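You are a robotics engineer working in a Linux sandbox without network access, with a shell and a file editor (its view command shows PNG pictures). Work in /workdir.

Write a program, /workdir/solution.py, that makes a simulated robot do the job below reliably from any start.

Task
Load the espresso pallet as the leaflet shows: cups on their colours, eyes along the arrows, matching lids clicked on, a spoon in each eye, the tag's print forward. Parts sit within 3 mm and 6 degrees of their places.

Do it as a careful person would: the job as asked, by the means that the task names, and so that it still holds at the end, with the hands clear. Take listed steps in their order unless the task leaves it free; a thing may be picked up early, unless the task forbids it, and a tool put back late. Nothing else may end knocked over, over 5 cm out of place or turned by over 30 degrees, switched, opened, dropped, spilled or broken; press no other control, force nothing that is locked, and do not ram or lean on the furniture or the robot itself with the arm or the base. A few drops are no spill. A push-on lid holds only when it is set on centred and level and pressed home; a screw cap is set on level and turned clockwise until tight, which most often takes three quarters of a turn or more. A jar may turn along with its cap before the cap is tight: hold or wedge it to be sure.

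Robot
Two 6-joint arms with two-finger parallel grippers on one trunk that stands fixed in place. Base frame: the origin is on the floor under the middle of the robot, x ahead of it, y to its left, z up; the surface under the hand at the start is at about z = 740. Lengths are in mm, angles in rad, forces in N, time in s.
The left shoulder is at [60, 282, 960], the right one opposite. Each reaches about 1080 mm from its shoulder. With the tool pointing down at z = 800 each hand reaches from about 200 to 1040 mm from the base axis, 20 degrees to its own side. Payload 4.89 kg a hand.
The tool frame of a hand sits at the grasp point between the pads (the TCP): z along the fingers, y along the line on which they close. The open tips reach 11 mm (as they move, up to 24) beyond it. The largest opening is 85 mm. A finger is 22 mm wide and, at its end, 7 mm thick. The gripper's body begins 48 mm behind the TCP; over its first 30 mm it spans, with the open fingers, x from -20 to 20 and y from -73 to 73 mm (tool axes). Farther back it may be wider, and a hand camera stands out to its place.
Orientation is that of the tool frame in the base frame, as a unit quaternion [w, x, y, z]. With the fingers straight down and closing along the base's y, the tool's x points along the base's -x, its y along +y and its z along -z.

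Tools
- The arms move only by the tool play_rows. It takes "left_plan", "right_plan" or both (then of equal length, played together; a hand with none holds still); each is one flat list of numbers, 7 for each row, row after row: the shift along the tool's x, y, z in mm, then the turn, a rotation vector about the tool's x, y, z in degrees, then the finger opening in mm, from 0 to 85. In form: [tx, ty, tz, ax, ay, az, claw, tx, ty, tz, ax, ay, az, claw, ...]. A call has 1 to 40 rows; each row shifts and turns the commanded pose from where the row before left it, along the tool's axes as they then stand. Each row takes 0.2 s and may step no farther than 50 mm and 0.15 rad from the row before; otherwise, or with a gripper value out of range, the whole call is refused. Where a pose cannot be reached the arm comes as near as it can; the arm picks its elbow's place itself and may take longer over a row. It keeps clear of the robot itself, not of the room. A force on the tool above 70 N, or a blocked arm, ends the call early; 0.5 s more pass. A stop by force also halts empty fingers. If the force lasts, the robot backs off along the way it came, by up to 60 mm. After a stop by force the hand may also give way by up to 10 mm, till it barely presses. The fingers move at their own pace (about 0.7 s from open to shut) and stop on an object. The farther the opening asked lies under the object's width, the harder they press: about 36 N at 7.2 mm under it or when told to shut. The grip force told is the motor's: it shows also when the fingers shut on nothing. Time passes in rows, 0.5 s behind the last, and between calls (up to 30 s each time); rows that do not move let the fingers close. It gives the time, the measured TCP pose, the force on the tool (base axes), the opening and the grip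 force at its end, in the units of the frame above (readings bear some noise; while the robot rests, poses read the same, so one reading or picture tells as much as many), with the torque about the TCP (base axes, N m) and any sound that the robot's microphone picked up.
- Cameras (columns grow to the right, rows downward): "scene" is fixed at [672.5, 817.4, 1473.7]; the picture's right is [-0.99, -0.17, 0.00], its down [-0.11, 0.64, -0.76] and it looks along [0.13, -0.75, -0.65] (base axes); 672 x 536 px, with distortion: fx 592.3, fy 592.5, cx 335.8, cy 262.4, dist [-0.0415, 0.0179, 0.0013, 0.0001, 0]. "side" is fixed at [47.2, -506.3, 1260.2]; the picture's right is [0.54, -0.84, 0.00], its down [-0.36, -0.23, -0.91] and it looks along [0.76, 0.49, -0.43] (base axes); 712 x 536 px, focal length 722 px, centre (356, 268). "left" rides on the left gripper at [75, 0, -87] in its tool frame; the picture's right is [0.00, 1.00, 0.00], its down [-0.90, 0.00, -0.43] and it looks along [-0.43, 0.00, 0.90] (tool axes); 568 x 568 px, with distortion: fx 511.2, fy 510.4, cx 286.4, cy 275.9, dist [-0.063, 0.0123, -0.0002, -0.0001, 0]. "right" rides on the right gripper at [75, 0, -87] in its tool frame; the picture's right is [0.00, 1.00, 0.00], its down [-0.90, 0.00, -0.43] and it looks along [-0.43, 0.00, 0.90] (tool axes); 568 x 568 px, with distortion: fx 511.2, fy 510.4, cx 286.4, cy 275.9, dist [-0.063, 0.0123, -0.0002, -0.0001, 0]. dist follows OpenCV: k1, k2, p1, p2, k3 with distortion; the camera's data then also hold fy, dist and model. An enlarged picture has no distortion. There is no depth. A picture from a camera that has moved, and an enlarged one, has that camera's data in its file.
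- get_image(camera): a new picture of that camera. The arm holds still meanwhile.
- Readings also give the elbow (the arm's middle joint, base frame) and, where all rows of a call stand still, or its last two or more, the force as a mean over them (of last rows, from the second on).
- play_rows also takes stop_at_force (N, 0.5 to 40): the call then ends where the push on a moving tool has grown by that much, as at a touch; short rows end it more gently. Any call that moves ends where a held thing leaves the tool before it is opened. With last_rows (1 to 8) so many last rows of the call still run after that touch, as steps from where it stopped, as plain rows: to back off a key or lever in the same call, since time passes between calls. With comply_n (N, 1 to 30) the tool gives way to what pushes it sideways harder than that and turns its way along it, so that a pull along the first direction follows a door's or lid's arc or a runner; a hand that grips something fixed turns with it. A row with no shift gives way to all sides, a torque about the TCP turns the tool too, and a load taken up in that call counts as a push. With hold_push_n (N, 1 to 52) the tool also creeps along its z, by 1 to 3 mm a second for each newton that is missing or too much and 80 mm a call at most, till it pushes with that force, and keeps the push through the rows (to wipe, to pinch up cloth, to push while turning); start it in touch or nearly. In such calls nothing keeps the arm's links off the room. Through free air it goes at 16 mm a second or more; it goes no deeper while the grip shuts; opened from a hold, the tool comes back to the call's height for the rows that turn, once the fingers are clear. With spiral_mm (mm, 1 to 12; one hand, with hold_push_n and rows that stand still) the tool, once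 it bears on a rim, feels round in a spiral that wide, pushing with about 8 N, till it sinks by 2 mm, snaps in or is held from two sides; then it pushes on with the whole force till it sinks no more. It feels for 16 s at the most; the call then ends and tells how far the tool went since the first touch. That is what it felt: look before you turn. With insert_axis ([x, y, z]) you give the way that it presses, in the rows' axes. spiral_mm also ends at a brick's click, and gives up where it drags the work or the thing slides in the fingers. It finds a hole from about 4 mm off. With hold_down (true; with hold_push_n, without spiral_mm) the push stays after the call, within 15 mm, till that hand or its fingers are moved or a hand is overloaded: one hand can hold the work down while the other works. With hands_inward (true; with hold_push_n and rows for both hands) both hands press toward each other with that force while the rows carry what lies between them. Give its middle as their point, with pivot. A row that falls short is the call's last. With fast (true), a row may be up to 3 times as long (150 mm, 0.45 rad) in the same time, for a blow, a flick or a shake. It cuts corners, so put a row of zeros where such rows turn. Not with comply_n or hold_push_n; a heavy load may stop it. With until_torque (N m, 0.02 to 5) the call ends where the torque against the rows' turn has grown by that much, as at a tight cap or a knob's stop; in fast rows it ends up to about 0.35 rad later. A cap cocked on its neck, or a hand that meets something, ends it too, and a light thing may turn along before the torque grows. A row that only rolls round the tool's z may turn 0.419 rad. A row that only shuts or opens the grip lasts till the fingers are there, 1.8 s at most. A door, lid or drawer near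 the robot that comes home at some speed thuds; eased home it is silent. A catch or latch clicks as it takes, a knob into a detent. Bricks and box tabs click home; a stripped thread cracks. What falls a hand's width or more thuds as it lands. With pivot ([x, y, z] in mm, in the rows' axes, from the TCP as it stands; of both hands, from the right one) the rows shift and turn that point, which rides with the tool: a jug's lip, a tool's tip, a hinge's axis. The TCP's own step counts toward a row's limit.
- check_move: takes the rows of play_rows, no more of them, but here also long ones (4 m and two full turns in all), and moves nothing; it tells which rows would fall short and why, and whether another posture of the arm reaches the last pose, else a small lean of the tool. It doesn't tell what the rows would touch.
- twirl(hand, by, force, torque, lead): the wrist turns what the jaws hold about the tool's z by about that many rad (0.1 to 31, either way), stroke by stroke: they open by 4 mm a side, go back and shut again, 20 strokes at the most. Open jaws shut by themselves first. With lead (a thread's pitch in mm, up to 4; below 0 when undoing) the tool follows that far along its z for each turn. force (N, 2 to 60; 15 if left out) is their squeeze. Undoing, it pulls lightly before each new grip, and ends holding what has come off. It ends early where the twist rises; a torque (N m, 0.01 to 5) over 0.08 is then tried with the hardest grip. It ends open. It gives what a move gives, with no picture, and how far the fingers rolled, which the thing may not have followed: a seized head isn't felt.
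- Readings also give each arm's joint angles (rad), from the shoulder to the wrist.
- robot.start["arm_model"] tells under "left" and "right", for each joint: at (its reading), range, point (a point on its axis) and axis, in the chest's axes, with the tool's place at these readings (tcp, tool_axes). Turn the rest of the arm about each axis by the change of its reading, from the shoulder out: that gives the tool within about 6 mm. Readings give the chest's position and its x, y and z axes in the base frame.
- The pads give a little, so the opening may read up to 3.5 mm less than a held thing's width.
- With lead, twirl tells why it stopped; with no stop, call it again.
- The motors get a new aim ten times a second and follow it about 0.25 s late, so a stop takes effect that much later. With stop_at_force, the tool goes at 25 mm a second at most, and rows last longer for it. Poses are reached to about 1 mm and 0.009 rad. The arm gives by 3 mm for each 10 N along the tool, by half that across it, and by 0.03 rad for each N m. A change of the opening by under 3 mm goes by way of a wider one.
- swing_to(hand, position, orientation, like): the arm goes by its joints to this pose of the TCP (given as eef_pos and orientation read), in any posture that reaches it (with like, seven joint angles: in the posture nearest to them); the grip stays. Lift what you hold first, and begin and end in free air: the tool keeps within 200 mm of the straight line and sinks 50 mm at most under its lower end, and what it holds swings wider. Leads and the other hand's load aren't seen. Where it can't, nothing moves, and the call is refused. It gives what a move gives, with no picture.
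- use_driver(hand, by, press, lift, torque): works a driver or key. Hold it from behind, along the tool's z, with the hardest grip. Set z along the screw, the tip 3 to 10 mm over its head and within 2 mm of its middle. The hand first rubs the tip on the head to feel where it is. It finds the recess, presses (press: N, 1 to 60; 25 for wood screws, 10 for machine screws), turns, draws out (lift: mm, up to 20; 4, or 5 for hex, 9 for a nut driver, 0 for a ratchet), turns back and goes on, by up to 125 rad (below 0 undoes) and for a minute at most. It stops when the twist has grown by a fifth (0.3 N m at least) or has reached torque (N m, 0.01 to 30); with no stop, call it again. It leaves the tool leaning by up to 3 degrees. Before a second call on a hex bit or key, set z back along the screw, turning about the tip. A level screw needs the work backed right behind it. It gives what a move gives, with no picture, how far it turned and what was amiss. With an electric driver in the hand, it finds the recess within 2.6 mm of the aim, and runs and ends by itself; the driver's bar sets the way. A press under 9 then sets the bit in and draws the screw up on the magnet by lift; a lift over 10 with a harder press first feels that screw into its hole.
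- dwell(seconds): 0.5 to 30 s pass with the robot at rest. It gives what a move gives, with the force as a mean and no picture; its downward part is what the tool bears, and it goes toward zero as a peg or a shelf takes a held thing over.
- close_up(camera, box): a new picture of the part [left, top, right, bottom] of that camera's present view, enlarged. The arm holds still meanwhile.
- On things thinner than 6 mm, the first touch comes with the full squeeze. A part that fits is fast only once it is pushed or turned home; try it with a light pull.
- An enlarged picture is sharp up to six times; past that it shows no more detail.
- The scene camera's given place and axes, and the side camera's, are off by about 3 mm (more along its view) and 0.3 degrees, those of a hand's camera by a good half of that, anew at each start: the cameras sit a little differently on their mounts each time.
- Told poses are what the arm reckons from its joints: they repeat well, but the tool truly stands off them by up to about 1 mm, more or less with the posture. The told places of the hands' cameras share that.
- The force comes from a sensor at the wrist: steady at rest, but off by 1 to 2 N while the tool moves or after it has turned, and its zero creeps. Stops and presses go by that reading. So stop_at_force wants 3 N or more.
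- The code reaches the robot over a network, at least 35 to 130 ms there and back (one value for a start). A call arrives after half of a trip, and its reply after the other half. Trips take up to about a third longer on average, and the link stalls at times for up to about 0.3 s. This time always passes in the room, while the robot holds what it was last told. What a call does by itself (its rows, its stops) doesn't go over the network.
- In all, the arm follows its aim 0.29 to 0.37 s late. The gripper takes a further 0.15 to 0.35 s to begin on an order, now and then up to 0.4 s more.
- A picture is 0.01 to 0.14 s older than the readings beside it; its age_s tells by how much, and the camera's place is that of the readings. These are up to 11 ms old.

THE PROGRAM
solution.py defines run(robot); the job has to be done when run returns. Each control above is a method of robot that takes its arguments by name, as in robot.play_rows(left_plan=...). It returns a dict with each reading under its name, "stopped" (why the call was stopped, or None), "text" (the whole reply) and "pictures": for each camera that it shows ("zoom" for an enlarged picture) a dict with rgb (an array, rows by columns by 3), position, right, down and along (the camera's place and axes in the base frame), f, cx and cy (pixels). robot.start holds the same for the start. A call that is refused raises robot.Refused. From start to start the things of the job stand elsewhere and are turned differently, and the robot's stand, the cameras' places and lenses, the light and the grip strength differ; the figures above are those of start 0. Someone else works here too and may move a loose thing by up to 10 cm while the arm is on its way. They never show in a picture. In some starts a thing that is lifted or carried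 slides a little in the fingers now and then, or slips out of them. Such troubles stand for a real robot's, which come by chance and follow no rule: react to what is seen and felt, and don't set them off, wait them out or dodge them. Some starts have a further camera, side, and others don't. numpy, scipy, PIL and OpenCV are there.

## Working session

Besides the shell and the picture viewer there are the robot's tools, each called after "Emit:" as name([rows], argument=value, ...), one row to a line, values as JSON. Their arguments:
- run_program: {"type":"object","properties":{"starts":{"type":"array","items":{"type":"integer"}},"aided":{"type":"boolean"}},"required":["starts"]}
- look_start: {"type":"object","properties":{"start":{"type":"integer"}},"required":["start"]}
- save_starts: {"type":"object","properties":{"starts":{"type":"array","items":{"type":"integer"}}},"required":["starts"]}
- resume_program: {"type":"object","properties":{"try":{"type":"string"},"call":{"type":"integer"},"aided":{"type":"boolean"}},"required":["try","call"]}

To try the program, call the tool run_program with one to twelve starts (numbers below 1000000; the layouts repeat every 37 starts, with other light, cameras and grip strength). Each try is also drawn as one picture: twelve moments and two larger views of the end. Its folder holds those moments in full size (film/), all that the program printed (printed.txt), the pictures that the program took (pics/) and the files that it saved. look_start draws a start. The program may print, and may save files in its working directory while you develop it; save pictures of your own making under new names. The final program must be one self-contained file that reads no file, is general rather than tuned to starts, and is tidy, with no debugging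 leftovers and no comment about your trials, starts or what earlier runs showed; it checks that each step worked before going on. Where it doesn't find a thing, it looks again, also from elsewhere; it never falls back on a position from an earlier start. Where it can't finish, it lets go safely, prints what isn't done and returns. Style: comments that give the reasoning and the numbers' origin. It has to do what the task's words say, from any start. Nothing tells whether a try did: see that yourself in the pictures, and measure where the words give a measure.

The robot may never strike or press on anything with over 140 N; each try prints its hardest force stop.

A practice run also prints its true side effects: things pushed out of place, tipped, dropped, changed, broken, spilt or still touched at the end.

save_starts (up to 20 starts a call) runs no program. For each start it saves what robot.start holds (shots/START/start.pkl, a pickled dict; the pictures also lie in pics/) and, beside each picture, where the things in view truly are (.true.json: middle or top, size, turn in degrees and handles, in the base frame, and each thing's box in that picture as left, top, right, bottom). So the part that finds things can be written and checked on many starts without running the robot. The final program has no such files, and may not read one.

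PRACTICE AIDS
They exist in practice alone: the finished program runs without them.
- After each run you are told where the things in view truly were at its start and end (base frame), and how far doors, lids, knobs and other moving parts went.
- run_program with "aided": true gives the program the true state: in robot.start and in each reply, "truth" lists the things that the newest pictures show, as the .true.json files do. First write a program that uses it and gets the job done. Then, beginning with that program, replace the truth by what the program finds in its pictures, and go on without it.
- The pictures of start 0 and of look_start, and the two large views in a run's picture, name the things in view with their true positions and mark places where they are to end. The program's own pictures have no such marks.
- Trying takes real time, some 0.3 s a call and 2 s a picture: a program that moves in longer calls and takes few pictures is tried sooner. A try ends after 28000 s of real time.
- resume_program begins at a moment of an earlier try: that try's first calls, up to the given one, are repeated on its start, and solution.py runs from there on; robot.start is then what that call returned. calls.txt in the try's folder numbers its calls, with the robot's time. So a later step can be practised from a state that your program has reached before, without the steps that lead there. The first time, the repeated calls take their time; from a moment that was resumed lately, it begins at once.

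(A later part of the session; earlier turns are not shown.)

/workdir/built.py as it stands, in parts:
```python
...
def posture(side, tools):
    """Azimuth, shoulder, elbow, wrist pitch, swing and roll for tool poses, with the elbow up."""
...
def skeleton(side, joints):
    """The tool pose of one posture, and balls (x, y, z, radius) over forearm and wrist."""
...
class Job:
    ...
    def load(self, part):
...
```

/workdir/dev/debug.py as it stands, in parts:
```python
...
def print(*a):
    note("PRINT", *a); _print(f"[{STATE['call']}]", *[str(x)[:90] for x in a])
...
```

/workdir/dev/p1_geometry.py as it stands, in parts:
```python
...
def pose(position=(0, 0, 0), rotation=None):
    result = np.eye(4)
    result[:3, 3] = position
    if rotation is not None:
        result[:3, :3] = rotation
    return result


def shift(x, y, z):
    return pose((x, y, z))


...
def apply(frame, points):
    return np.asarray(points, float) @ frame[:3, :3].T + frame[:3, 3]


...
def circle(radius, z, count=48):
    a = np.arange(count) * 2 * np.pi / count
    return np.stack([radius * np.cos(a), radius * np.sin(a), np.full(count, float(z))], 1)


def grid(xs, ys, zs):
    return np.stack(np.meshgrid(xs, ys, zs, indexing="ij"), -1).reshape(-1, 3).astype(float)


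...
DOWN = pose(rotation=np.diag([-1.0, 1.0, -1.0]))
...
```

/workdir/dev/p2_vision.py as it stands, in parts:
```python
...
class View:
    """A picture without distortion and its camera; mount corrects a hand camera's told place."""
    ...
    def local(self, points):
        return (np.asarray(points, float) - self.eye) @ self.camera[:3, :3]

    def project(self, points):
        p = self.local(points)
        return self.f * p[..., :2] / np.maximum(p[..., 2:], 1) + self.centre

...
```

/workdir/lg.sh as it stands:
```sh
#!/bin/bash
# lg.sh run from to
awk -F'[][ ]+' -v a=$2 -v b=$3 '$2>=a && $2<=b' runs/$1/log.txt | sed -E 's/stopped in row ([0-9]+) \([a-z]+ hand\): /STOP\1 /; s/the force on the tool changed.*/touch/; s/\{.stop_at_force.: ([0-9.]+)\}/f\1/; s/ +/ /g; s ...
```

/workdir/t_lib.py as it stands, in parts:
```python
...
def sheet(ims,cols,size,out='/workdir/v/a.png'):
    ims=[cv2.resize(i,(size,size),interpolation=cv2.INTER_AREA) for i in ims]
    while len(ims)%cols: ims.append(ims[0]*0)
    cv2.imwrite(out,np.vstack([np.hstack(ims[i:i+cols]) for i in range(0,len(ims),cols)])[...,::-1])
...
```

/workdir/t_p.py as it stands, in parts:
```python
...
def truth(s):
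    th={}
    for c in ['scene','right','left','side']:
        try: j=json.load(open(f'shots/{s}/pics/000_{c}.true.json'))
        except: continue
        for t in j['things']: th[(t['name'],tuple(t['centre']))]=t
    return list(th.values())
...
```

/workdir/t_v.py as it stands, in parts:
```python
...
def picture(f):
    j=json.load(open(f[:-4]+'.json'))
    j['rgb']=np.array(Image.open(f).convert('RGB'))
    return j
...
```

View /workdir/runs/010_start42/film.png

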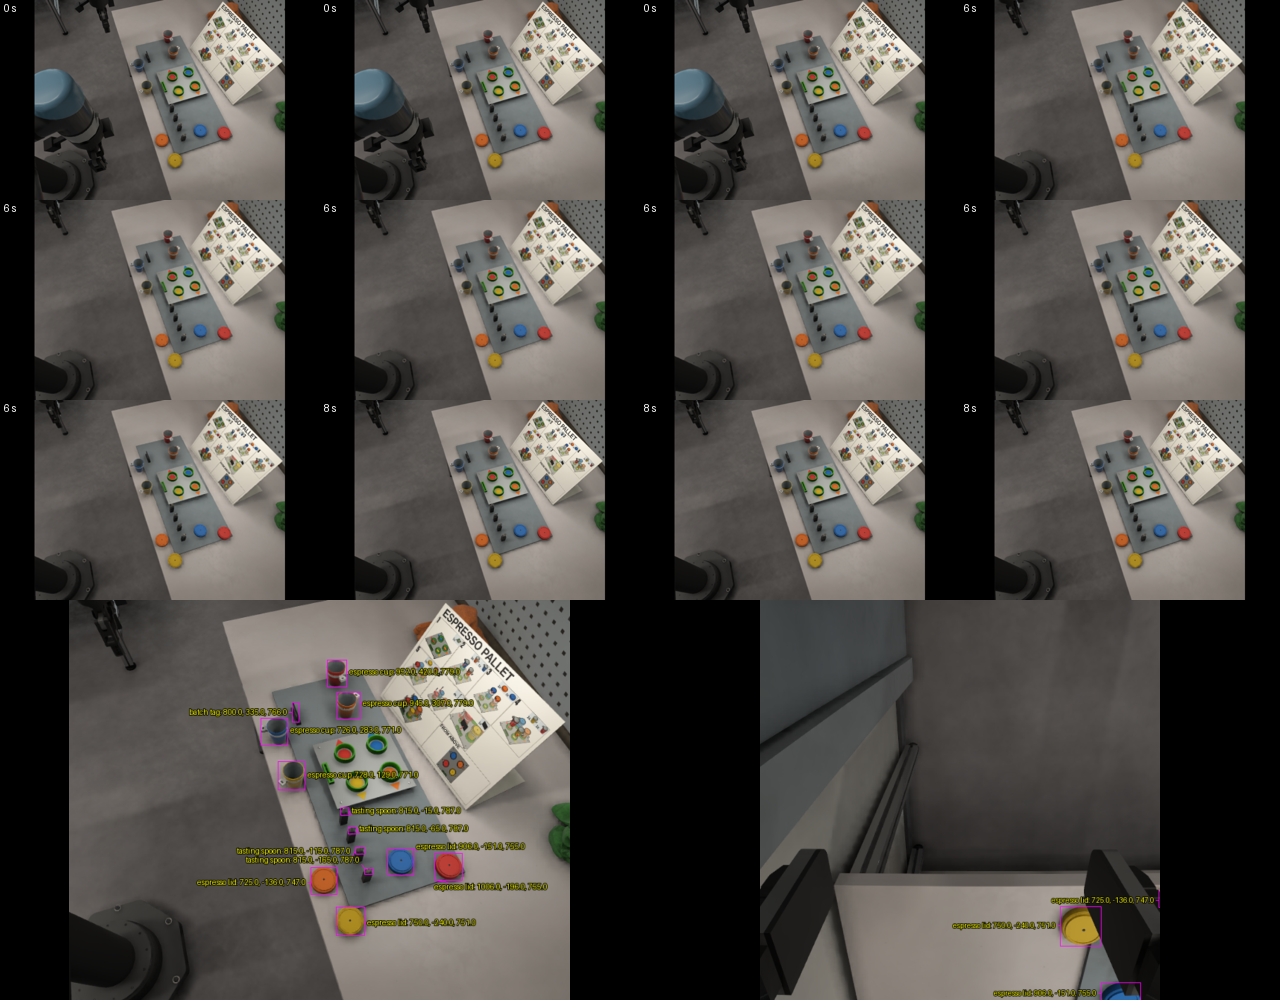

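```bash
cd /workdir; export OMP_NUM_THREADS=1 OPENBLAS_NUM_THREADS=1; cat > t_w.py <<'E'
from t_v import *
from t_p import truth
ims=[]
def wall_lines(view,P,im):
    for y,c in ((-700,(255,0,0)),(-750,(0,255,0)),(700,(255,0,0)),(750,(0,255,0))):
        for z in (-768,-28):
            pts=apply(P,grid(np.arange(-1500,700,25),[y],[z]))
            for p in pts:
                if view.local(p)[2]>50:
                    cv2.circle(im,tuple(int(a) for a in view.project(p)),1,c,-1)
    return im
for s,cams in ((3,'right scene left'),(5,'right scene left'),(20,'right scene left'),(0,'right scene left')):
    tag=[t for t in truth(s) if t['name']=='batch tag'][0]; P=shift(tag['centre'][0]+115,tag['centre'][1]-220,768)
    for c in cams.split():
        v=View(picture(f'shots/{s}/pics/000_{c}.png'))
        ims.append(wall_lines(v,P,np.ascontiguousarray((v.image**.7*255).astype(np.uint8))))
sheet(ims,3,480)
E
python t_w.py
```

```text
(no output)
```

View /workdir/v/a.png

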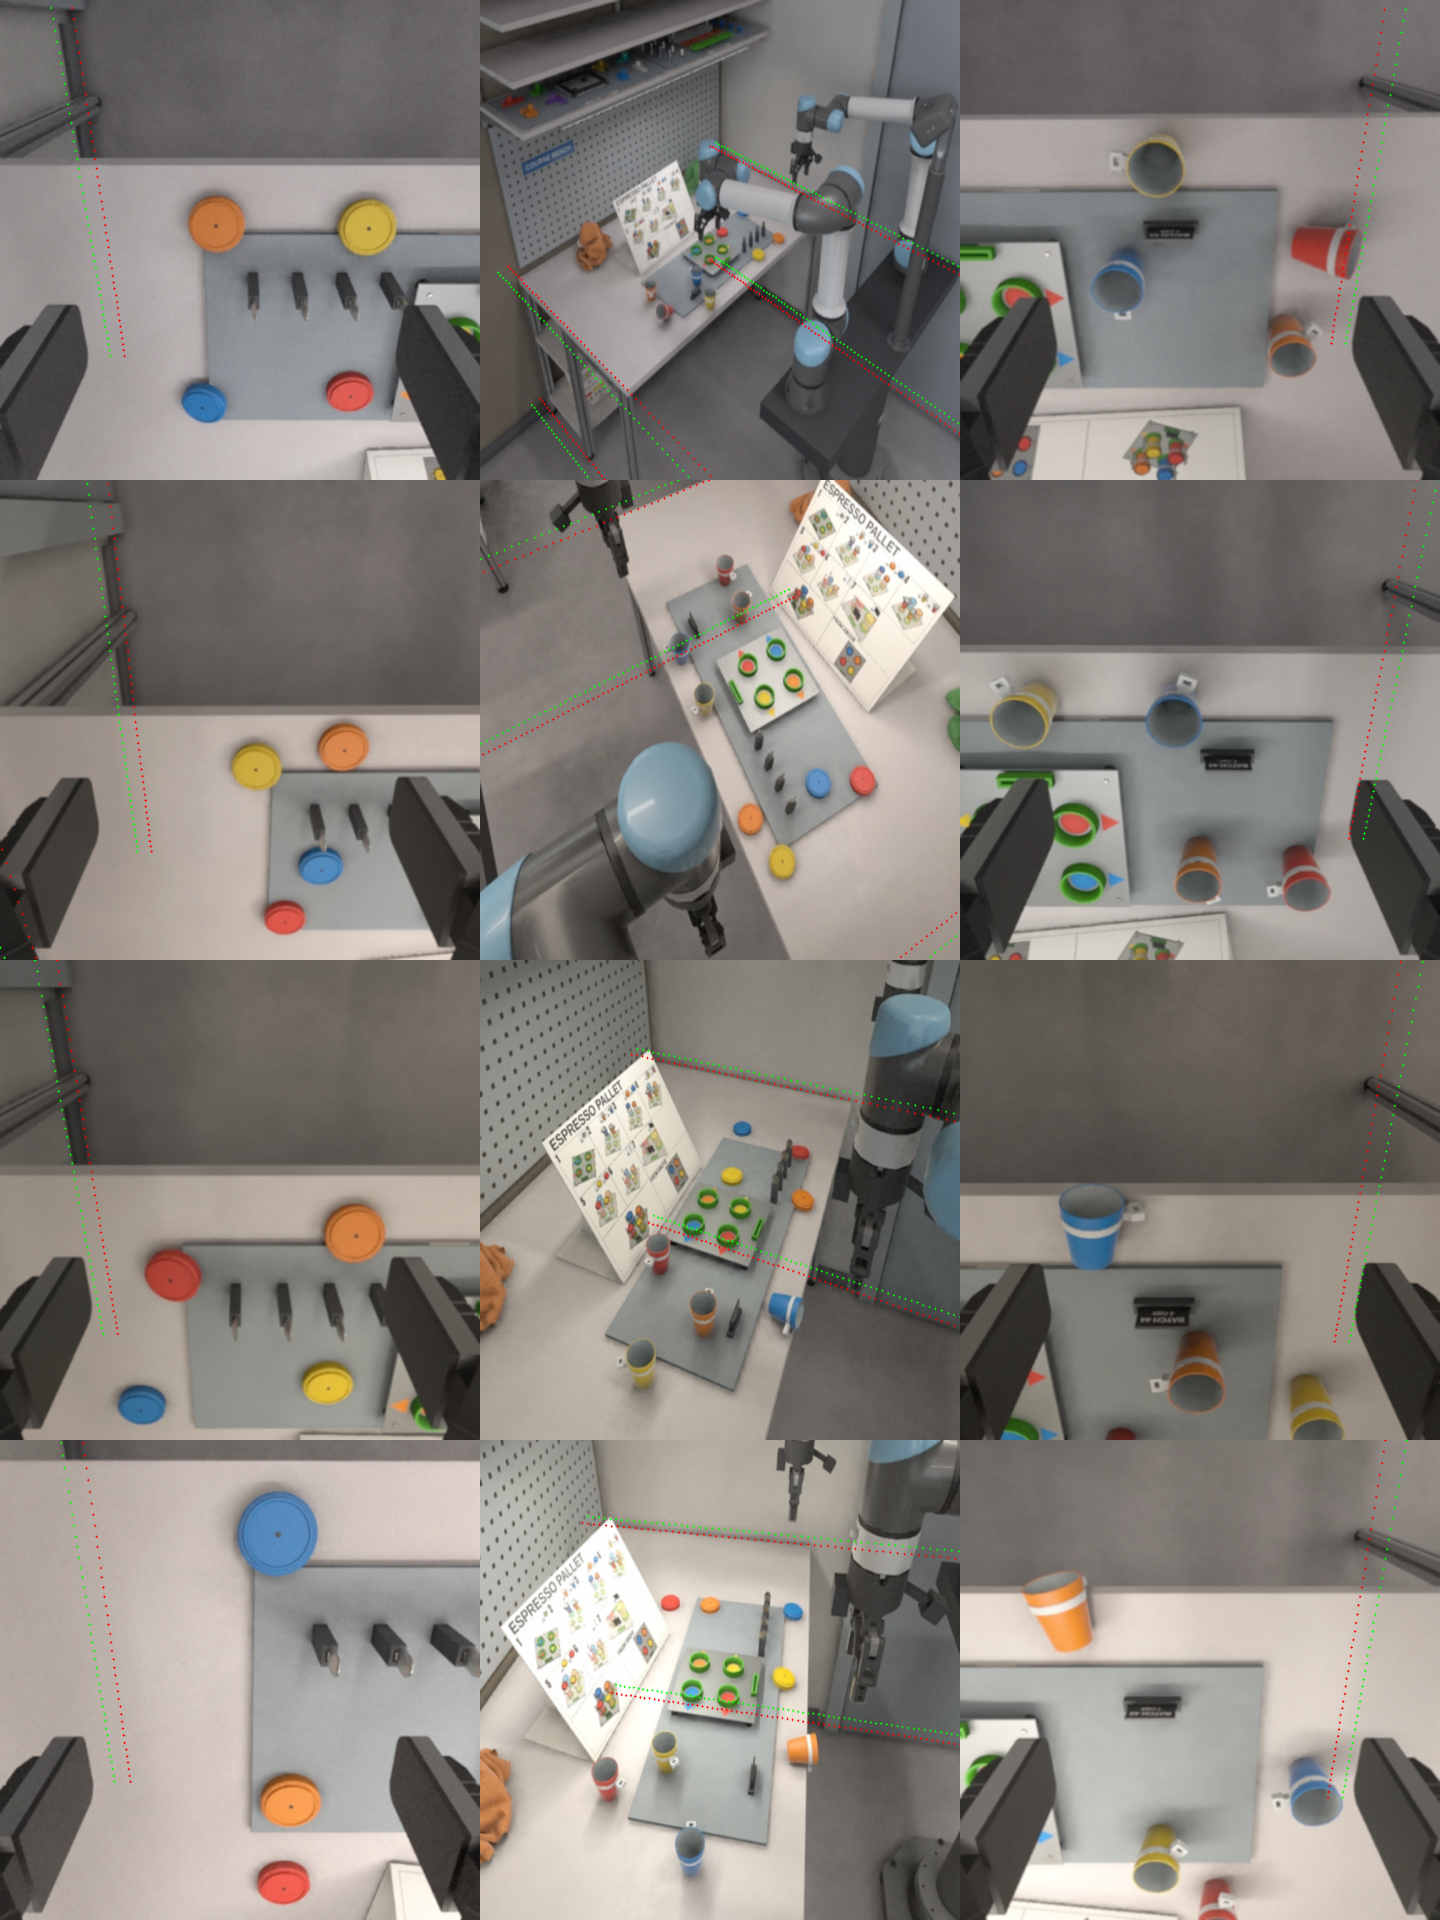

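```bash
cd /workdir; export OMP_NUM_THREADS=1 OPENBLAS_NUM_THREADS=1; cat > t_w.py <<'E'
from t_v import *
from t_p import truth
for s in range(37):
    tag=[t for t in truth(s) if t['name']=='batch tag'][0]; P=shift(tag['centre'][0]+115,tag['centre'][1]-220,768)
    o=[]
    for c in ('scene','side'):
        f=f'shots/{s}/pics/000_{c}.json'
        if os.path.exists(f):
            j=json.load(open(f)); o.append(f"{c} {np.round(np.array(j['position'])-P[:3,3])} {np.round(np.array(j['along'])*10)} f{j['f']:.0f}")
    st=pickle.load(open(f'shots/{s}/start.pkl','rb'))
    print(s,P[:2,3],*o,'R',np.round(st['right_eef_pos']),'L',np.round(st['left_eef_pos']))
E
python t_w.py | cut -c1-200
```

```text
0 [815.  15.] scene [-142.  802.  706.] [ 1. -8. -6.] f592 side [-768. -521.  492.] [ 8.  5. -4.] f722 R [ 664. -330. 1000.] L [ 550.  288. 1061.]
1 [865.  15.] scene [-307.  667.  712.] [ 2. -7. -7.] f590 side [-725. 1464.  524.] [ 4. -9. -2.] f736 R [ 620. -413. 1003.] L [ 547.  125. 1072.]
2 [815.  65.] scene [-222.  723.  702.] [ 3. -7. -7.] f556 side [-676. 1072.  417.] [ 5. -8. -2.] f736 R [ 592. -204. 1065.] L [ 568.  237. 1014.]
3 [815. 115.] scene [-1327.  1390.  1380.] [ 6. -6. -6.] f687 side [-733. 1121.  455.] [ 5. -8. -3.] f736 R [ 532. -177. 1086.] L [ 578.  370. 1094.]
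4 [815.  15.] scene [-924. 1228. 1067.] [ 5. -7. -5.] f687 side [-772.  687.  367.] [ 7. -7. -2.] f568 R [ 620. -297. 1057.] L [ 550.  272. 1097.]
5 [915. 115.] scene [-382. -480.  909.] [ 2.  4. -9.] f561 side [-441.  799.  372.] [ 4. -9. -3.] f684 R [ 543. -256. 1105.] L [ 626.  307. 1079.]
6 [865.  15.] scene [ 114. -580.  915.] [-2.  5. -8.] f511 side [-624.  845.  380.] [ 6. -8. -3.] f632 R [ 546. -288. 1069.] L [ 567.  231. 1059.]
7 [815. -35.] scene [-296.  413.  895.] [ 2. -4. -9.] f571 side [-643.  611.  361.] [ 7. -7. -3.] f650 R [ 657. -366. 1087.] L [ 539.  156. 1068.]
8 [815.  15.] scene [-317.  535.  919.] [ 3. -5. -8.] f572 side [-764.  974.  697.] [ 5. -7. -5.] f736 R [ 606. -206. 1035.] L [ 535.  168. 1043.]
9 [815.  65.] scene [-687.  968.  846.] [ 5. -7. -6.] f687 side [-1178.  1274.   581.] [ 6. -7. -3.] f736 R [ 542. -142. 1016.] L [ 563.  290. 1085.]
10 [865. -35.] scene [-272.  798.  631.] [ 2. -8. -6.] f578 side [-1110.  1216.   718.] [ 6. -7. -4.] f736 R [ 586. -252. 1087.] L [ 542.  140. 1102.]
11 [815.  15.] scene [-689.  602.  663.] [ 6. -5. -6.] f683 side [-758. 1482.  744.] [ 4. -8. -4.] f736 R [ 585. -214. 1029.] L [ 658.  192. 1058.]
12 [815. -35.] scene [-234.  555.  960.] [ 1. -5. -9.] f601 side [-289. 1264.  537.] [ 2. -9. -3.] f736 R [ 622. -290. 1065.] L [ 522.  204. 1045.]
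13 [815.  15.] scene [195. 689. 705.] [-3. -7. -7.] f506 side [-332.  835.  364.] [ 4. -9. -3.] f642 R [ 669. -321. 1055.] L [ 547.  305. 1011.]
14 [815. 115.] scene [-263. -583.  933.] [ 1.  5. -9.] f535 side [-786.  962.  661.] [ 5. -7. -4.] f736 R [ 568. -174. 1005.] L [ 671.  347. 1002.]
15 [815. -35.] scene [-707. 1378.  980.] [ 4. -8. -5.] f687 side [-574.  754.  526.] [ 5. -7. -4.] f588 R [ 569. -289. 1094.] L [ 612.  160. 1012.]
16 [815. 115.] scene [ 82. 661. 810.] [-2. -6. -8.] f522 side [-760. 1036.  544.] [ 5. -8. -3.] f736 R [ 679. -174. 1019.] L [ 693.  410. 1022.]
17 [815.  65.] scene [-292. -484.  913.] [ 2.  5. -8.] f575 side [-572.  778.  479.] [ 5. -7. -4.] f663 R [ 550. -107. 1050.] L [ 626.  397. 1063.]
18 [815. 115.] scene [-356.  672.  662.] [ 3. -7. -6.] f589 side [-1023.  1265.   619.] [ 6. -8. -3.] f736 R [ 621. -268. 1104.] L [ 639.  253. 1019.]
19 [815.  15.] scene [227. 872. 961.] [-2. -7. -7.] f687 side [-757.  525.  432.] [ 7. -6. -4.] f682 R [ 648. -198. 1004.] L [ 671.  386. 1008.]
20 [915. -85.] scene [-306.  769.  679.] [ 3. -7. -6.] f598 side [-992. 1384.  617.] [ 5. -8. -3.] f736 R [ 597. -360. 1035.] L [ 590.  173. 1008.]
21 [815. -85.] scene [-181.  921. 1038.] [ 1. -7. -7.] f687 side [-461.  794.  410.] [ 5. -8. -3.] f640 R [ 516. -218. 1072.] L [ 537.  160. 1048.]
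22 [815.  15.] scene [ 64. 613. 776.] [-1. -6. -8.] f524 side [-680.  572.  348.] [ 7. -7. -3.] f628 R [ 682. -280. 1052.] L [ 587.  181. 1000.]
23 [865.  65.] scene [-314.  773.  638.] [ 2. -8. -6.] f568 side [-996.  834.  594.] [ 7. -6. -4.] f736 R [ 508. -237. 1098.] L [ 563.  260. 1044.]
24 [865.  65.] scene [-403.  667.  626.] [ 5. -7. -6.] f672 side [-946. 1294.  615.] [ 5. -8. -3.] f736 R [ 531. -179. 1031.] L [ 531.  178. 1033.]
25 [815.  65.] scene [-297.  673.  708.] [ 2. -7. -6.] f577 side [-874. 1329.  730.] [ 5. -8. -4.] f736 R [ 613. -323. 1053.] L [ 538.  158. 1010.]
26 [865. -35.] scene [-401.  777. 1109.] [ 3. -6. -8.] f687 side [-448.  808.  388.] [ 4. -9. -3.] f626 R [ 593. -384. 1036.] L [ 549.  113. 1022.]
27 [815. 115.] scene [-500.  628.  697.] [ 5. -7. -6.] f610 side [-1070.   764.   492.] [ 8. -6. -3.] f736 R [ 568. -171. 1020.] L [ 517.  216. 1108.]
28 [815.  15.] scene [126. 492. 844.] [-3. -5. -8.] f498 side [-515.  718.  461.] [ 5. -8. -4.] f635 R [ 510. -233. 1075.] L [ 655.  220. 1020.]
29 [865. -35.] scene [-269.  791.  703.] [ 2. -7. -6.] f573 side [-968. 1412.  600.] [ 6. -8. -3.] f736 R [ 627. -308. 1102.] L [ 540.  151. 1034.]
30 [815.  15.] scene [-332. -445.  937.] [ 2.  4. -9.] f552 side [-315.  930.  444.] [ 3. -9. -4.] f595 R [ 501. -251. 1056.] L [ 541.  147. 1007.]
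31 [815. -85.] scene [-248.  652.  852.] [ 3. -6. -8.] f614 side [-736. 1097.  439.] [ 6. -8. -2.] f736 R [ 598. -330. 1031.] L [ 527.  191. 1107.]
32 [815.  15.] scene [106. 536. 816.] [-2. -5. -8.] f527 side [-418.  726.  444.] [ 4. -8. -4.] f714 R [ 697. -263. 1009.] L [ 563.  235. 1091.]
33 [815. 115.] scene [-134.  914. 1026.] [ 0. -7. -7.] f663 side [-333.  826.  452.] [ 3. -9. -4.] f659 R [ 586. -204. 1011.] L [ 554.  286. 1074.]
34 [815.  15.] scene [-686.  706. 1575.] [ 4. -4. -9.] f687 side [-470.  747.  538.] [ 5. -7. -5.] f603 R [ 720. -350. 1002.] L [ 628.  174. 1013.]
35 [865. -85.] scene [-404.  644.  770.] [ 5. -6. -7.] f646 side [-715. 1086.  455.] [ 5. -8. -3.] f736 R [ 590. -281. 1052.] L [ 540.  150. 1054.]
36 [815.  15.] scene [ 96. 631. 850.] [-2. -6. -8.] f477 side [-806. 1018.  597.] [ 6. -7. -4.] f736 R [ 648. -335. 1041.] L [ 538.  155. 1075.]
```

View /workdir/shots/3/pics/000_scene.png

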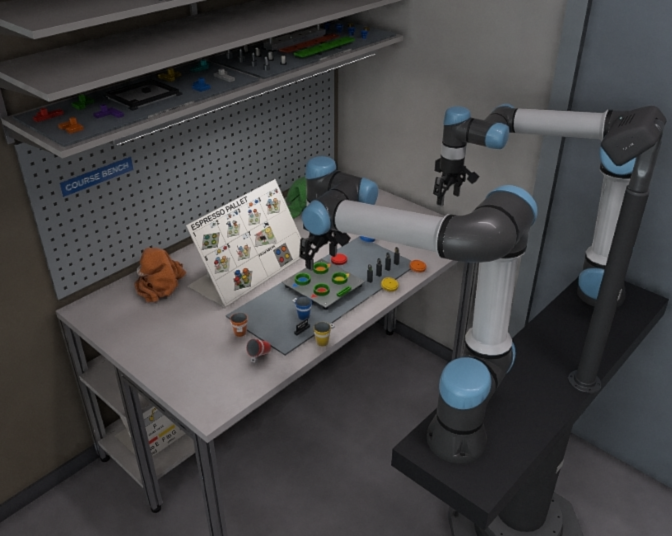

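```bash
cd /workdir; export OMP_NUM_THREADS=1 OPENBLAS_NUM_THREADS=1; cat > t_w.py <<'E'
from t_v import *
from t_p import truth
v=View(picture('shots/3/pics/000_scene.png')); P=np.array([815,115,768.])
def ray(p,axis,val):
    d=v.camera[:3,:3]@np.r_[(np.array(p)-v.centre)/v.f,1]; e=v.eye-P
    return e+d*(val-e[axis])/d[axis]
print('table corners',ray((207,433),2,-28),ray((57,311),2,-28),ray((345,172),2,-28))
print('shelf left end',ray((62,157),1,700),ray((2,122),1,700),'right front',ray((403,40),1,-700),ray((377,55),1,-700))
a=ray((62,157),1,700); print('right end at same z',ray((403,40),2,a[2]))
print('door frame',ray((570,10),1,-700),ray((590,10),1,-700),ray((540,190),1,-700))
for t,p in (((482,-386,1042),(815,115)),((472.8,-398,1041),(815,115)),((448.7,-411.9,1042.7),(915,115)),((439,-415.6,1037),(915,115)),((430,-450,1030),(815,65))):
    j=posture(-1,pose(t)@DOWN); print(np.degrees(j)); print(skeleton(-1,j)[1][:2,:3]-(*p,768))
for s in (3,5,17):
    v=View(picture(f'shots/{s}/pics/000_right.png')); im=np.ascontiguousarray((v.image**.6*255).astype(np.uint8)); cv2.imwrite(f'v/w{s}.png',im[...,::-1])
v=View(picture(sorted(glob.glob('runs/010_start42/pics/000_right.png'))[0]))
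E
python t_w.py | cut -c1-200; ls runs/010_start42/; python - <<'E'
import json,pickle
st=pickle.load(open('/workdir/shots/3/start.pkl','rb')); print(st['arm_model']['right'])
E
```

```text
table corners [-218.9  693.3  -28. ] [562.4 697.  -28. ] [ 540.6 -703.2  -28. ]
shelf left end [235.  700.  635.8] [556.4 700.  637.9] right front [ 250.9 -700.   622.3] [ 374.3 -700.   539.6]
right end at same z [ 222.8 -662.8  635.8]
door frame [-381.9 -700.   837.9] [-444.6 -700.   848.5] [-394.3 -700.   219.5]
[-13.8 -10.7 114.5  -0.   90.  -13.8]
[[-554.6 -584.4  539.4]
 [-462.2 -607.2  516. ]]
[-15.9 -12.2 115.8  -0.   90.  -15.9]
[[-566.6 -588.5  538.1]
 [-475.  -614.6  515. ]]
[-19.  -16.1 118.4  -0.   90.  -19. ]
[[-695.  -590.   537.6]
 [-604.4 -621.1  516.7]]
[-20.  -17.5 120.2  -0.   90.  -20. ]
[[-705.7 -589.5  532.6]
 [-615.9 -622.2  511. ]]
[-25.8 -18.5 122.   -0.   90.  -25.8]
[[-619.2 -550.6  526.7]
 [-533.3 -592.1  504. ]]
calls.txt
film
film.png
log.txt
pics
printed.txt
solution.py
{'at': [0.22078, 0.06109, 0.0, 1.65492, 1.71618, 1.5708, 0.22096], 'range': [[-2.96706, 2.96706], [-1.65806, 1.95477], [0.0, 0.0], [0.03491, 2.86234], [-1.15192, 4.76475], [-2.96706, 2.96706], [-3.05433, 3.05433]], 'point': [[60.0, -420.0, 0.0], [29.8, -285.4, 0.0], [29.8, -285.4, 0.0], [83.8, -407.5, 424.2], [462.2, -322.6, 367.5], [434.4, -198.6, 367.5], [532.0, -176.7, 267.5]], 'axis': [[0.0, 0.0, 1.0], [-0.219, 0.9757, 0.0], [0.0, 0.0, 0.0], [-0.219, 0.9757, 0.0], [0.219, -0.9757, 0.0], [-0.9757, -0.219, -0.0002], [0.0002, 0.0001, -1.0]], 'slides': [False, False, False, False, False, False, False], 'tcp': [532.1, -176.7, 125.5], 'tool_axes': [[-1.0, 0.0001, -0.0002], [0.0001, 1.0, 0.0001], [0.0002, 0.0001, -1.0]]}
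```

```bash
cd /workdir; ./lg.sh 010_start37 38 60 | cut -c1-170; grep -h "orange cup" runs/010_start37/log.txt | cut -c1-200 | sed -n 1,14p
```

```text
[38 85.2] l 2 c72.0 -> [555.5 152. 814.5] Tq [-8. 0. -8.] w 72.5 F [0. 0.8 -0.6] 
[39 88.0] l 11 c72.0 f6 -> [555.2 151.9 775.3] Tq [-4. 1. -3.] w 72.5 F [0.2 0.4 0.1] 
[39 88.0] lowered: off [-0.3 0.2 0.4] lag before [0.4 0. 0.4]
[40 90.1] l 1 c0.0 -> [554.9 151.8 775.4] Tq [-5. 3. -2.] w 51.9 F [0.1 0.4 0.2] 
[41 91.4] l 3 c0.0 -> [555.1 152.2 828.7] Tq [3. -6. 4.] w 51.9 F [0. -0.3 -0.5] 
[42 96.8] l 23 c0.0 -> [866.6 -24.9 887.8] Tq [20. 8. -5.] w 51.9 F [1.3 -0.9 1. ] 
[43 96.8] hold orange cup moved [-0.7 -0.1 1.1] [-85.3 0.6 -107.1] share 0.82 | err [3.9 15. 0.5] yaw 118.6 trueT 1
[43 96.8] goal orange cup shift [0.2 0.4 0. ] turn -0.0 
[44 107.0] l 11 c0.0 -> [800.7 -151.1 868.2] Tq [20. 2. -10.] w 51.9 F [0.9 -0.9 0.8] 
[45 107.0] hold orange cup moved [-0.3 0. -0.3] [86.2 -0.9 107.7] share 0.81 | err [-2.3 1.1 -0. ] yaw -19.0 trueT 0
[46 110.3] l 11 c0.0 -> [865.7 -24.3 888.7] Tq [18. 10. -10.] w 51.9 F [1.1 -0.7 1.5] 
[47 110.3] hold orange cup moved [-0.1 -0.1 0.8] [-84.8 0.8 -106.9] share 0.88 | err [4.2 14.2 0.2] yaw 117.3 trueT 1
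[47 110.3] goal orange cup shift [0.6 0.4 -0. ] turn -0.0 
[48 121.1] l 11 c0.0 -> [801. -150.7 869. ] Tq [14. 1. -4.] w 51.9 F [0.6 -0.6 0.3] 
[49 121.1] hold orange cup moved [0.1 0.1 -0.8] [85.8 -0.7 108.1] share 0.79 | err [-3.1 1.7 0.4] yaw -21.1 trueT 0
[49 121.1] PRINT orange cup: it can't be set down as it is held
[50 122.7] l 3 c0.0 -> [800.9 -150.8 908.9] Tq [15. -4. -9.] w 51.9 F [0.6 -1. 0.4] 
[51 125.8] l 11 c0.0 -> [865.1 -24.7 887.9] Tq [26. 18. -11.] w 51.9 F [1.5 -1.1 1.9] 
[52 125.8] hold orange cup moved [-0.1 -0.1 0.9] [-68.2 0.6 -85.7] share 0.80 | err [5.8 10.7 0.1] yaw 88.4 trueT 1
[52 125.8] goal orange cup shift [0.3 1. -0. ] turn -0.0 
[53 137.2] l 11 c0.0 -> [800.9 -151.1 869.1] Tq [13. -8. 0.] w 51.9 F [0. -0.5 0.4] 
[54 137.2] hold orange cup moved [0.1 0.1 -0.8] [67.3 -0.7 84.5] share 0.79 | err [-2.1 1.4 0.4] yaw -19.1 trueT 0
[55 140.7] l 11 c0.0 -> [864.9 -24. 888. ] Tq [25. 18. -6.] w 51.9 F [1.4 -1.1 1.5] 
[56 140.7] hold orange cup moved [-0. -0.1 0.7] [-84.3 0.7 -106. ] share 0.84 | err [3.7 14.5 -0.6] yaw 116.2 trueT 1
[56 140.7] goal orange cup shift [0.2 0.6 -0. ] turn -0.0 
[57 150.5] l 10 c0.0 -> [800.6 -150.4 868.4] Tq [11. 3. -13.] w 51.9 F [1.2 -0.1 0.7] 
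[58 150.5] hold orange cup moved [0.1 0.1 -0.7] [84.1 -0.6 105.6] share 0.80 | err [-2.8 1.8 0.2] yaw -19.1 trueT 0
[58 150.5] PRINT orange cup: it can't be set down as it is held
[59 152.1] l 3 c0.0 -> [800.5 -150.8 907.9] Tq [14. 4. -12.] w 51.9 F [1.2 -0.5 0.6] 
[60 154.9] l 10 c0.0 -> [865. -24.2 888.5] Tq [22. 13. -11.] w 51.9 F [1.5 -0.8 1.6] 
[ 33  69.5] track orange cup True [628.4 163.1 758.7] h-87.7 T82.3  share 0.94 | err [ 1.4 -7.6  2.6] yaw 145.3 trueT 83 misfit 
[ 35  73.4] track orange cup True [622.5 161.2 767.4] h114.3 T77.9  share 0.53 | err [-6.8  2.  13.3] yaw -12.7 trueT 83 misfit 
[ 35  73.4] PLAN orange cup left final [870.6 -30.1 768. ] h-90.1 T0.0 lean 40/38 cost 0.6
[ 37  82.4] track orange cup True [628.8 163.1 758.7] h112.5 T82.3  share 0.28 | err [-0.3  3.2  1.2] yaw -14.5 trueT 83 misfit 
[ 43  96.8] hold orange cup moved [-0.7 -0.1  1.1] [ -85.3    0.6 -107.1] share 0.82 | err [ 3.9 15.   0.5] yaw 118.6 trueT 1
[ 43  96.8] goal orange cup shift [0.2 0.4 0. ] turn -0.0 
[ 45 107.0] hold orange cup moved [-0.3  0.  -0.3] [ 86.2  -0.9 107.7] share 0.81 | err [-2.3  1.1 -0. ] yaw -19.0 trueT 0
[ 47 110.3] hold orange cup moved [-0.1 -0.1  0.8] [ -84.8    0.8 -106.9] share 0.88 | err [ 4.2 14.2  0.2] yaw 117.3 trueT 1
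[ 47 110.3] goal orange cup shift [ 0.6  0.4 -0. ] turn -0.0 
[ 49 121.1] hold orange cup moved [ 0.1  0.1 -0.8] [ 85.8  -0.7 108.1] share 0.79 | err [-3.1  1.7  0.4] yaw -21.1 trueT 0
[ 49 121.1] PRINT orange cup: it can't be set down as it is held
[ 52 125.8] hold orange cup moved [-0.1 -0.1  0.9] [-68.2   0.6 -85.7] share 0.80 | err [ 5.8 10.7  0.1] yaw 88.4 trueT 1
[ 52 125.8] goal orange cup shift [ 0.3  1.  -0. ] turn -0.0 
[ 54 137.2] hold orange cup moved [ 0.1  0.1 -0.8] [67.3 -0.7 84.5] share 0.79 | err [-2.1  1.4  0.4] yaw -19.1 trueT 0
```

```bash
cd /workdir; ./lg.sh 010_start44 243 258 | cut -c1-170; echo;  ./lg.sh 010_start45 17 30 | cut -c1-170
```

```text
[243 452.3] l 1 c0.0 -> [720. -34.8 817.3] Tq [1. -3. -3.] w 50.0 F [-0.2 0. -0.2] 
[244 453.3] l 1 c0.0 -> [720.1 -34.9 817.5] Tq [2. -9. -3.] w 50.0 F [-0.6 -0.1 0. ] 
[245 455.7] l 8 c0.0 f7 -> [720.4 -35.1 815.5] Tq [10. 13. 0.] w 50.0 F [1.5 -0.5 0.1] STOP8 touch
[245 455.7] lowered: off [0.5 -0.1 6. ] lag before [-0. 0.2 -0. ]
[246 456.9] l 2 c0.0 -> [719.1 -34.6 819.7] Tq [6. 8. 0.] w 50.0 F [0.7 -0.3 -1.4] 
[247 456.9] hold tag moved [2. -0.1 -0.4] [0.1 7.1 0. ] share 0.63 | err [-3.4 0.4 1.1] yaw -0.2 trueT 8
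[247 456.9] goal tag shift [0.4 0.5 0. ] turn -0.1 
[248 458.0] l 1 c0.0 -> [720.2 -35.1 817.6] Tq [14. 15. 2.] w 50.0 F [1.3 -0.9 -0.8] 
[249 459.0] l 1 c0.0 -> [720. -35.5 817.6] Tq [5. 15. 0.] w 50.0 F [1.1 -0.2 -0.2] 
[250 460.0] l 1 c0.0 -> [719.4 -34.6 817.7] Tq [12. 16. 1.] w 50.0 F [1.3 -0.8 -0.2] 
[251 462.6] l 9 c0.0 f7 -> [720.6 -35.1 809. ] Tq [-2. 0. 0.] w 50.0 F [-0.4 0.1 0.7] 
[251 462.6] lowered: off [0.7 -0.2 -0.4] lag before [-0.4 0. -0.2]
[252 463.8] l 2 c0.0 f11 -> [721. -34.7 805.8] Tq [-14. -6. 6.] w 50.0 F [3.3 0.3 1.6] 
[252 463.8] lowered: off [1.1 0.2 1.2] lag before [0.3 -0.2 -0.6]
[253 465.2] l 1 c66.0 -> [720. -34.3 804.7] Tq [-14. 2. -4.] w 66.1 F [0.2 1.1 -0.2] 
[254 466.7] l 4 c66.0 -> [719.9 -34. 858.7] Tq [3. -3. -2.] w 66.1 F [0.1 -0.2 -0.8] 
[255 467.9] l 1 c70.0 -> [720. -34.1 858.8] Tq [-2. -1. -3.] w 70.0 F [0.1 0.1 -0.7] 
[256 467.9] track tag False None share 0.23 misfit 
[256 467.9] PRINT tag: it isn't where it was put
[257 469.5] l 3 c70.0 -> [720.3 -34.3 899. ] Tq [-9. -5. -5.] w 70.0 F [0. 0.6 -1. ] 
[257 469.5] searched; missing ['tag']
[257 469.5] PRINT tag: it isn't to be seen
[257 469.5] searched; missing ['tag']
[257 469.5] PRINT tag: it isn't to be seen
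[257 469.5] searched; missing ['tag']
[257 469.5] PRINT tag: it isn't to be seen
[257 469.5] searched; missing ['tag']
[257 469.5] PRINT tag: it isn't to be seen
[257 469.5] searched; missing ['tag']
[257 469.5] PRINT tag: it isn't to be seen
[257 469.5] searched; missing ['tag']
[257 469.5] PRINT tag: it isn't to be seen
[257 469.5] PRINT FAILED the tag isn't in its place
[258 475.1] l 24 c70.0 -> [431.7 450.6 1029.7] Tq [-11. -2. 3.] w 70.0 F [-0.1 0.7 -0.7] 

[17 39.8] track blue cup True [859.5 201.9 748. ] h28.5 T0.0 eye share 0.88 | err [-0.6 0.2 0. ] yaw -0.5 trueT 0 misfit 
[17 39.8] PLAN blue cup left final [870.4 59.5 768. ] h90.0 T0.0 lean 10/10 cost 0
[18 43.9] l 11 c72.0 -> [860.6 202. 870. ] Tq [-4. -15. 0.] w 72.4 F [-0.9 0.6 0.3] 
[19 43.9] track blue cup True [859.9 202. 748. ] h28.6 T0.0 eye share 0.92 | err [-0.2 0.3 0. ] yaw -0.4 trueT 0 misfit 
[20 45.5] l 1 c72.0 -> [860.9 203.2 855.6] Tq [-4. -21. 2.] w 72.4 F [-1.4 0.3 0.2] 
[21 48.4] l 11 c72.0 f6 -> [861.2 202.5 816.5] Tq [-4. 4. 0.] w 72.4 F [0.3 0.4 0. ] 
[21 48.4] lowered: off [0.3 -0. 0.5] lag before [0.2 0.3 -0.4]
[22 50.6] l 1 c0.0 -> [861.2 202.5 816.9] Tq [-5. 4. 0.] w 51.6 F [0.2 0.4 -0.1] 
[23 53.1] l 3 c0.0 -> [861.3 202.2 870.3] Tq [-2. 2. -1.] w 0.0 F [0.3 0.1 -0.1] STOP3 the held thing left the tool; the commanded pose is now the mea
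[23 53.1] PRINT blue cup: STOP3 the held thing left the tool; the commanded pose is now the measured one
[24 54.8] l 1 c72.0 -> [861.3 202.1 870.4] Tq [1. 4. -1.] w 72.8 F [0.4 0. -0.3] 
[25 56.1] l 3 c72.0 -> [861.2 202.2 910.6] Tq [-4. 5. 0.] w 72.8 F [0.3 0.4 0. ] 
[26 59.8] l 13 c85.0 -> [661.2 256. 1078. ] Tq [-1. 22. 3.] w 85.2 F [1.4 -0.2 0.3] 
[27 59.8] searched; missing []
[28 63.7] l 11 c85.0 -> [854.2 253.7 897.3] Tq [13. 22. 2.] w 85.2 F [1.5 -1.2 0.6] 
[29 63.7] track blue cup True [844. 229.1 767.7] h-37.8 T83.6 eye share 0.99 | err [-0.5 -0.5 -0.2] yaw -0.8 trueT 83 misfit 
[29 63.7] PLAN blue cup left stop [765.5 166. 767.6] h-37.8 T83.6 lean 27/27 cost 0
[30 70.4] l 18 c72.0 -> [882.8 280. 837.7] Tq [-13. -4. -2.] w 72.4 F [-0.3 1.3 0.4] 
```

```bash
cd /workdir; ./lg.sh 010_start44 232 243 | cut -c1-170; for r in 37 38 45 48 54; do echo == $r; grep -E "hold tag|goal tag|INSPECT tag|track tag" runs/010_start$r/log.txt | cut -c1-140; done
```

```text
[232 437.9] l 17 c66.0 -> [702.3 184.6 839. ] Tq [-12. -17. 1.] w 66.8 F [-0.6 1.5 -1.5] 
[233 437.9] track tag True [700. 185.4 748.7] h0.1 T0.6 share 0.78 | err [0.2 0.3 0.7] yaw 0.1 trueT 0 misfit 
[234 439.1] l 1 c66.0 -> [700.3 185.6 825.8] Tq [-22. -8. 2.] w 66.8 F [0. 2. -1.6] 
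[235 442.1] l 11 c66.0 f6 -> [700.4 184.9 785.6] Tq [12. -4. 1.] w 66.8 F [-0.3 -0.8 -0.6] 
[235 442.1] lowered: off [-0.1 -0.4 -0.2] lag before [0.2 0.1 -0. ]
[236 444.3] l 1 c0.0 -> [700.4 184.9 785.6] Tq [9. -6. 0.] w 50.0 F [-0.4 -0.6 0. ] 
[237 445.7] l 3 c0.0 -> [700.1 185. 840.1] Tq [-10. -8. -1.] w 50.0 F [-0.6 0.8 -1. ] 
[238 448.5] l 10 c0.0 -> [720.4 -35.4 849.4] Tq [1. -6. -2.] w 50.0 F [-0.4 0.1 -0.1] 
[239 448.5] hold tag moved [0. 0.1 -1.1] [-0.2 -1.3 0.1] share 0.75 | err [0.1 -0.3 1.4] yaw -0.2 trueT 0
[239 448.5] goal tag shift [0.3 0.2 0. ] turn 0.0 
[240 450.2] l 3 c0.0 -> [720.6 -34.2 819.7] Tq [-1. 7. 1.] w 50.0 F [0.5 0.1 -0.1] 
[241 450.2] hold tag moved [1.6 0.2 0.7] [0. 8.3 -0. ] share 0.66 | err [-1.5 -0.4 1.1] yaw -0.2 trueT 0
[241 450.2] goal tag shift [0.2 0.5 0. ] turn -0.1 
[242 451.3] l 1 c0.0 -> [720. -35.7 817.6] Tq [-10. -4. -4.] w 50.0 F [-0.2 0.9 -0.1] 
[243 452.3] l 1 c0.0 -> [720. -34.8 817.3] Tq [1. -3. -3.] w 50.0 F [-0.2 0. -0.2] 
== 37
[255 555.3] track tag True [700.1 235.1 748.2] h-0.2 T0.2  share 0.52 | err [0.2 0.1 0.2] yaw -0.2 trueT 0 misfit 
[261 565.0] hold tag moved [ 0.9  0.1 -1.1] [-0.2 -5.4  0. ] share 0.98 | err [-0.8  0.4  0.1] yaw -0.3 trueT 1
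[261 565.0] goal tag shift [ 0.7 -0.1  0. ] turn 0.0 
[263 566.4] hold tag moved [-1.  -0.   3.4] [-0.5  6.  -0.5] share 0.96 | err [-0.3  0.2 -3.7] yaw 0.2 trueT 5
[263 566.4] goal tag shift [0.9 0.1 0. ] turn 0.0 
[270 573.7] hold tag moved [ 0.9  0.  -3.3] [ 0.1 -5.8  0.3] share 1.00 | err [-0.4  0.1 -0.1] yaw -0.4 trueT 1
[270 573.7] goal tag shift [ 1.2 -0.2  0. ] turn -0.0 
[279 583.5] track tag True [719.6  15.2 768.1] h-0.4 T1.0  share 0.79 | err [-1.2  1.4  0.1] yaw -0.4 trueT 5 misfit [0.2 1. ]
[279 583.5] INSPECT tag [0.5 1.1] ok
== 38
[257 482.8] track tag True [750.1 235.  748.5] h-0.0 T0.5  share 0.77 | err [0.3 0.1 0.5] yaw -0.0 trueT 0 misfit 
[263 492.9] hold tag moved [ 0.1 -0.1 -0.7] [ 0.2 -5.8  0.1] share 1.00 | err [-0.8 -0.3  0.2] yaw 0.4 trueT 1
[263 492.9] goal tag shift [0.2 0.5 0. ] turn -0.0 
[265 494.3] hold tag moved [-0.   0.1 -0.1] [ 0.2 -0.3  0.1] share 1.00 | err [-1.  -0.4  0.5] yaw -0.1 trueT 5
[265 494.3] goal tag shift [0.  0.3 0. ] turn -0.1 
[274 505.2] track tag True [770.3  14.9 768. ] h0.3 T0.5  share 0.78 | err [-0.6 -0.2  0. ] yaw 0.3 trueT 5 misfit [0.1 0.5]
[274 505.2] INSPECT tag [0.4 0.5] ok
== 45
[292 562.7] track tag True [698.9 235.1 748.7] h0.1 T0.8  share 0.68 | err [-0.8  0.1  0.6] yaw 0.1 trueT 0 misfit 
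[298 572.9] hold tag moved [-0.2  0.1 -0.9] [-0.  -1.3 -0. ] share 0.74 | err [-0.1 -0.3  0.7] yaw 0.1 trueT 1
[298 572.9] goal tag shift [0.5 0.4 0. ] turn -0.0 
[300 574.3] hold tag moved [ 0.1  0.1 -0.2] [ 0.1 -0.2  0. ] share 0.82 | err [-0.9  0.2  1.4] yaw 0.1 trueT 1
[300 574.3] goal tag shift [0.5 0.6 0. ] turn -0.0 
[307 583.1] track tag True [718.8  14.6 768.5] h0.3 T0.8  share 0.71 | err [-1.   0.5  0.5] yaw 0.3 trueT 0 misfit [0.7 0.9]
[307 583.1] INSPECT tag [1.  0.9] ok
== 48
[252 482.6] track tag True [699.1 235.7 748.2] h-0.0 T0.4  share 0.59 | err [-0.8  0.7  0.2] yaw -0.0 trueT 0 misfit 
[258 493.1] hold tag moved [-0.3  0.1 -0.6] [-0.1 -1.2 -0.3] share 0.70 | err [-0.6  0.2  1.3] yaw 0.2 trueT 1
[258 493.1] goal tag shift [ 0.7 -0.2  0. ] turn 0.1 
[260 494.6] hold tag moved [-0.  0.  0.] [-0.   0.  -0.1] share 0.84 | err [-0.3  0.8  1.1] yaw -0.1 trueT 0
[260 494.6] goal tag shift [ 0.7 -0.4  0. ] turn -0.0 
[266 501.1] hold tag moved [ 0.   0.  -0.1] [ 0.1 -0.1  0.1] share 0.84 | err [-0.6  0.7  0.5] yaw -0.1 trueT 0
[266 501.1] goal tag shift [ 0.7 -0.2  0. ] turn -0.0 
[275 511.6] track tag True [718.9  15.5 768.2] h-0.1 T0.5  share 0.78 | err [-0.9  0.6  0.2] yaw -0.1 trueT 0 misfit [0.3 0.5]
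[275 511.6] INSPECT tag [0.2 0.5] ok
== 54
[243 441.8] track tag True [697.3 285.6 747.9] h0.1 T0.2  share 0.71 | err [-2.8  0.6 -0.1] yaw 0.1 trueT 0 misfit 
[249 451.7] hold tag moved [-1.7  0.  -1.2] [ 0.1 -5.  -0.6] share 0.91 | err [-0.5 -0.3  0.3] yaw 0.0 trueT 1
[249 451.7] goal tag shift [ 1.7 -0.   0. ] turn -0.0 
[251 453.1] hold tag moved [0.8 0.2 1.1] [-0.4  6.1 -0.5] share 0.93 | err [-1.8  0.3 -0.7] yaw 0.6 trueT 5
[251 453.1] goal tag shift [-0.3  0.3  0. ] turn -0.0 
[260 463.6] track tag True [717.6  65.2 767.7] h-0.0 T0.6  share 0.67 | err [-2.6  0.1 -0.3] yaw -0.0 trueT 0 misfit [1.1 0.6]
[260 463.6] INSPECT tag [2.7 0.6] ok
```

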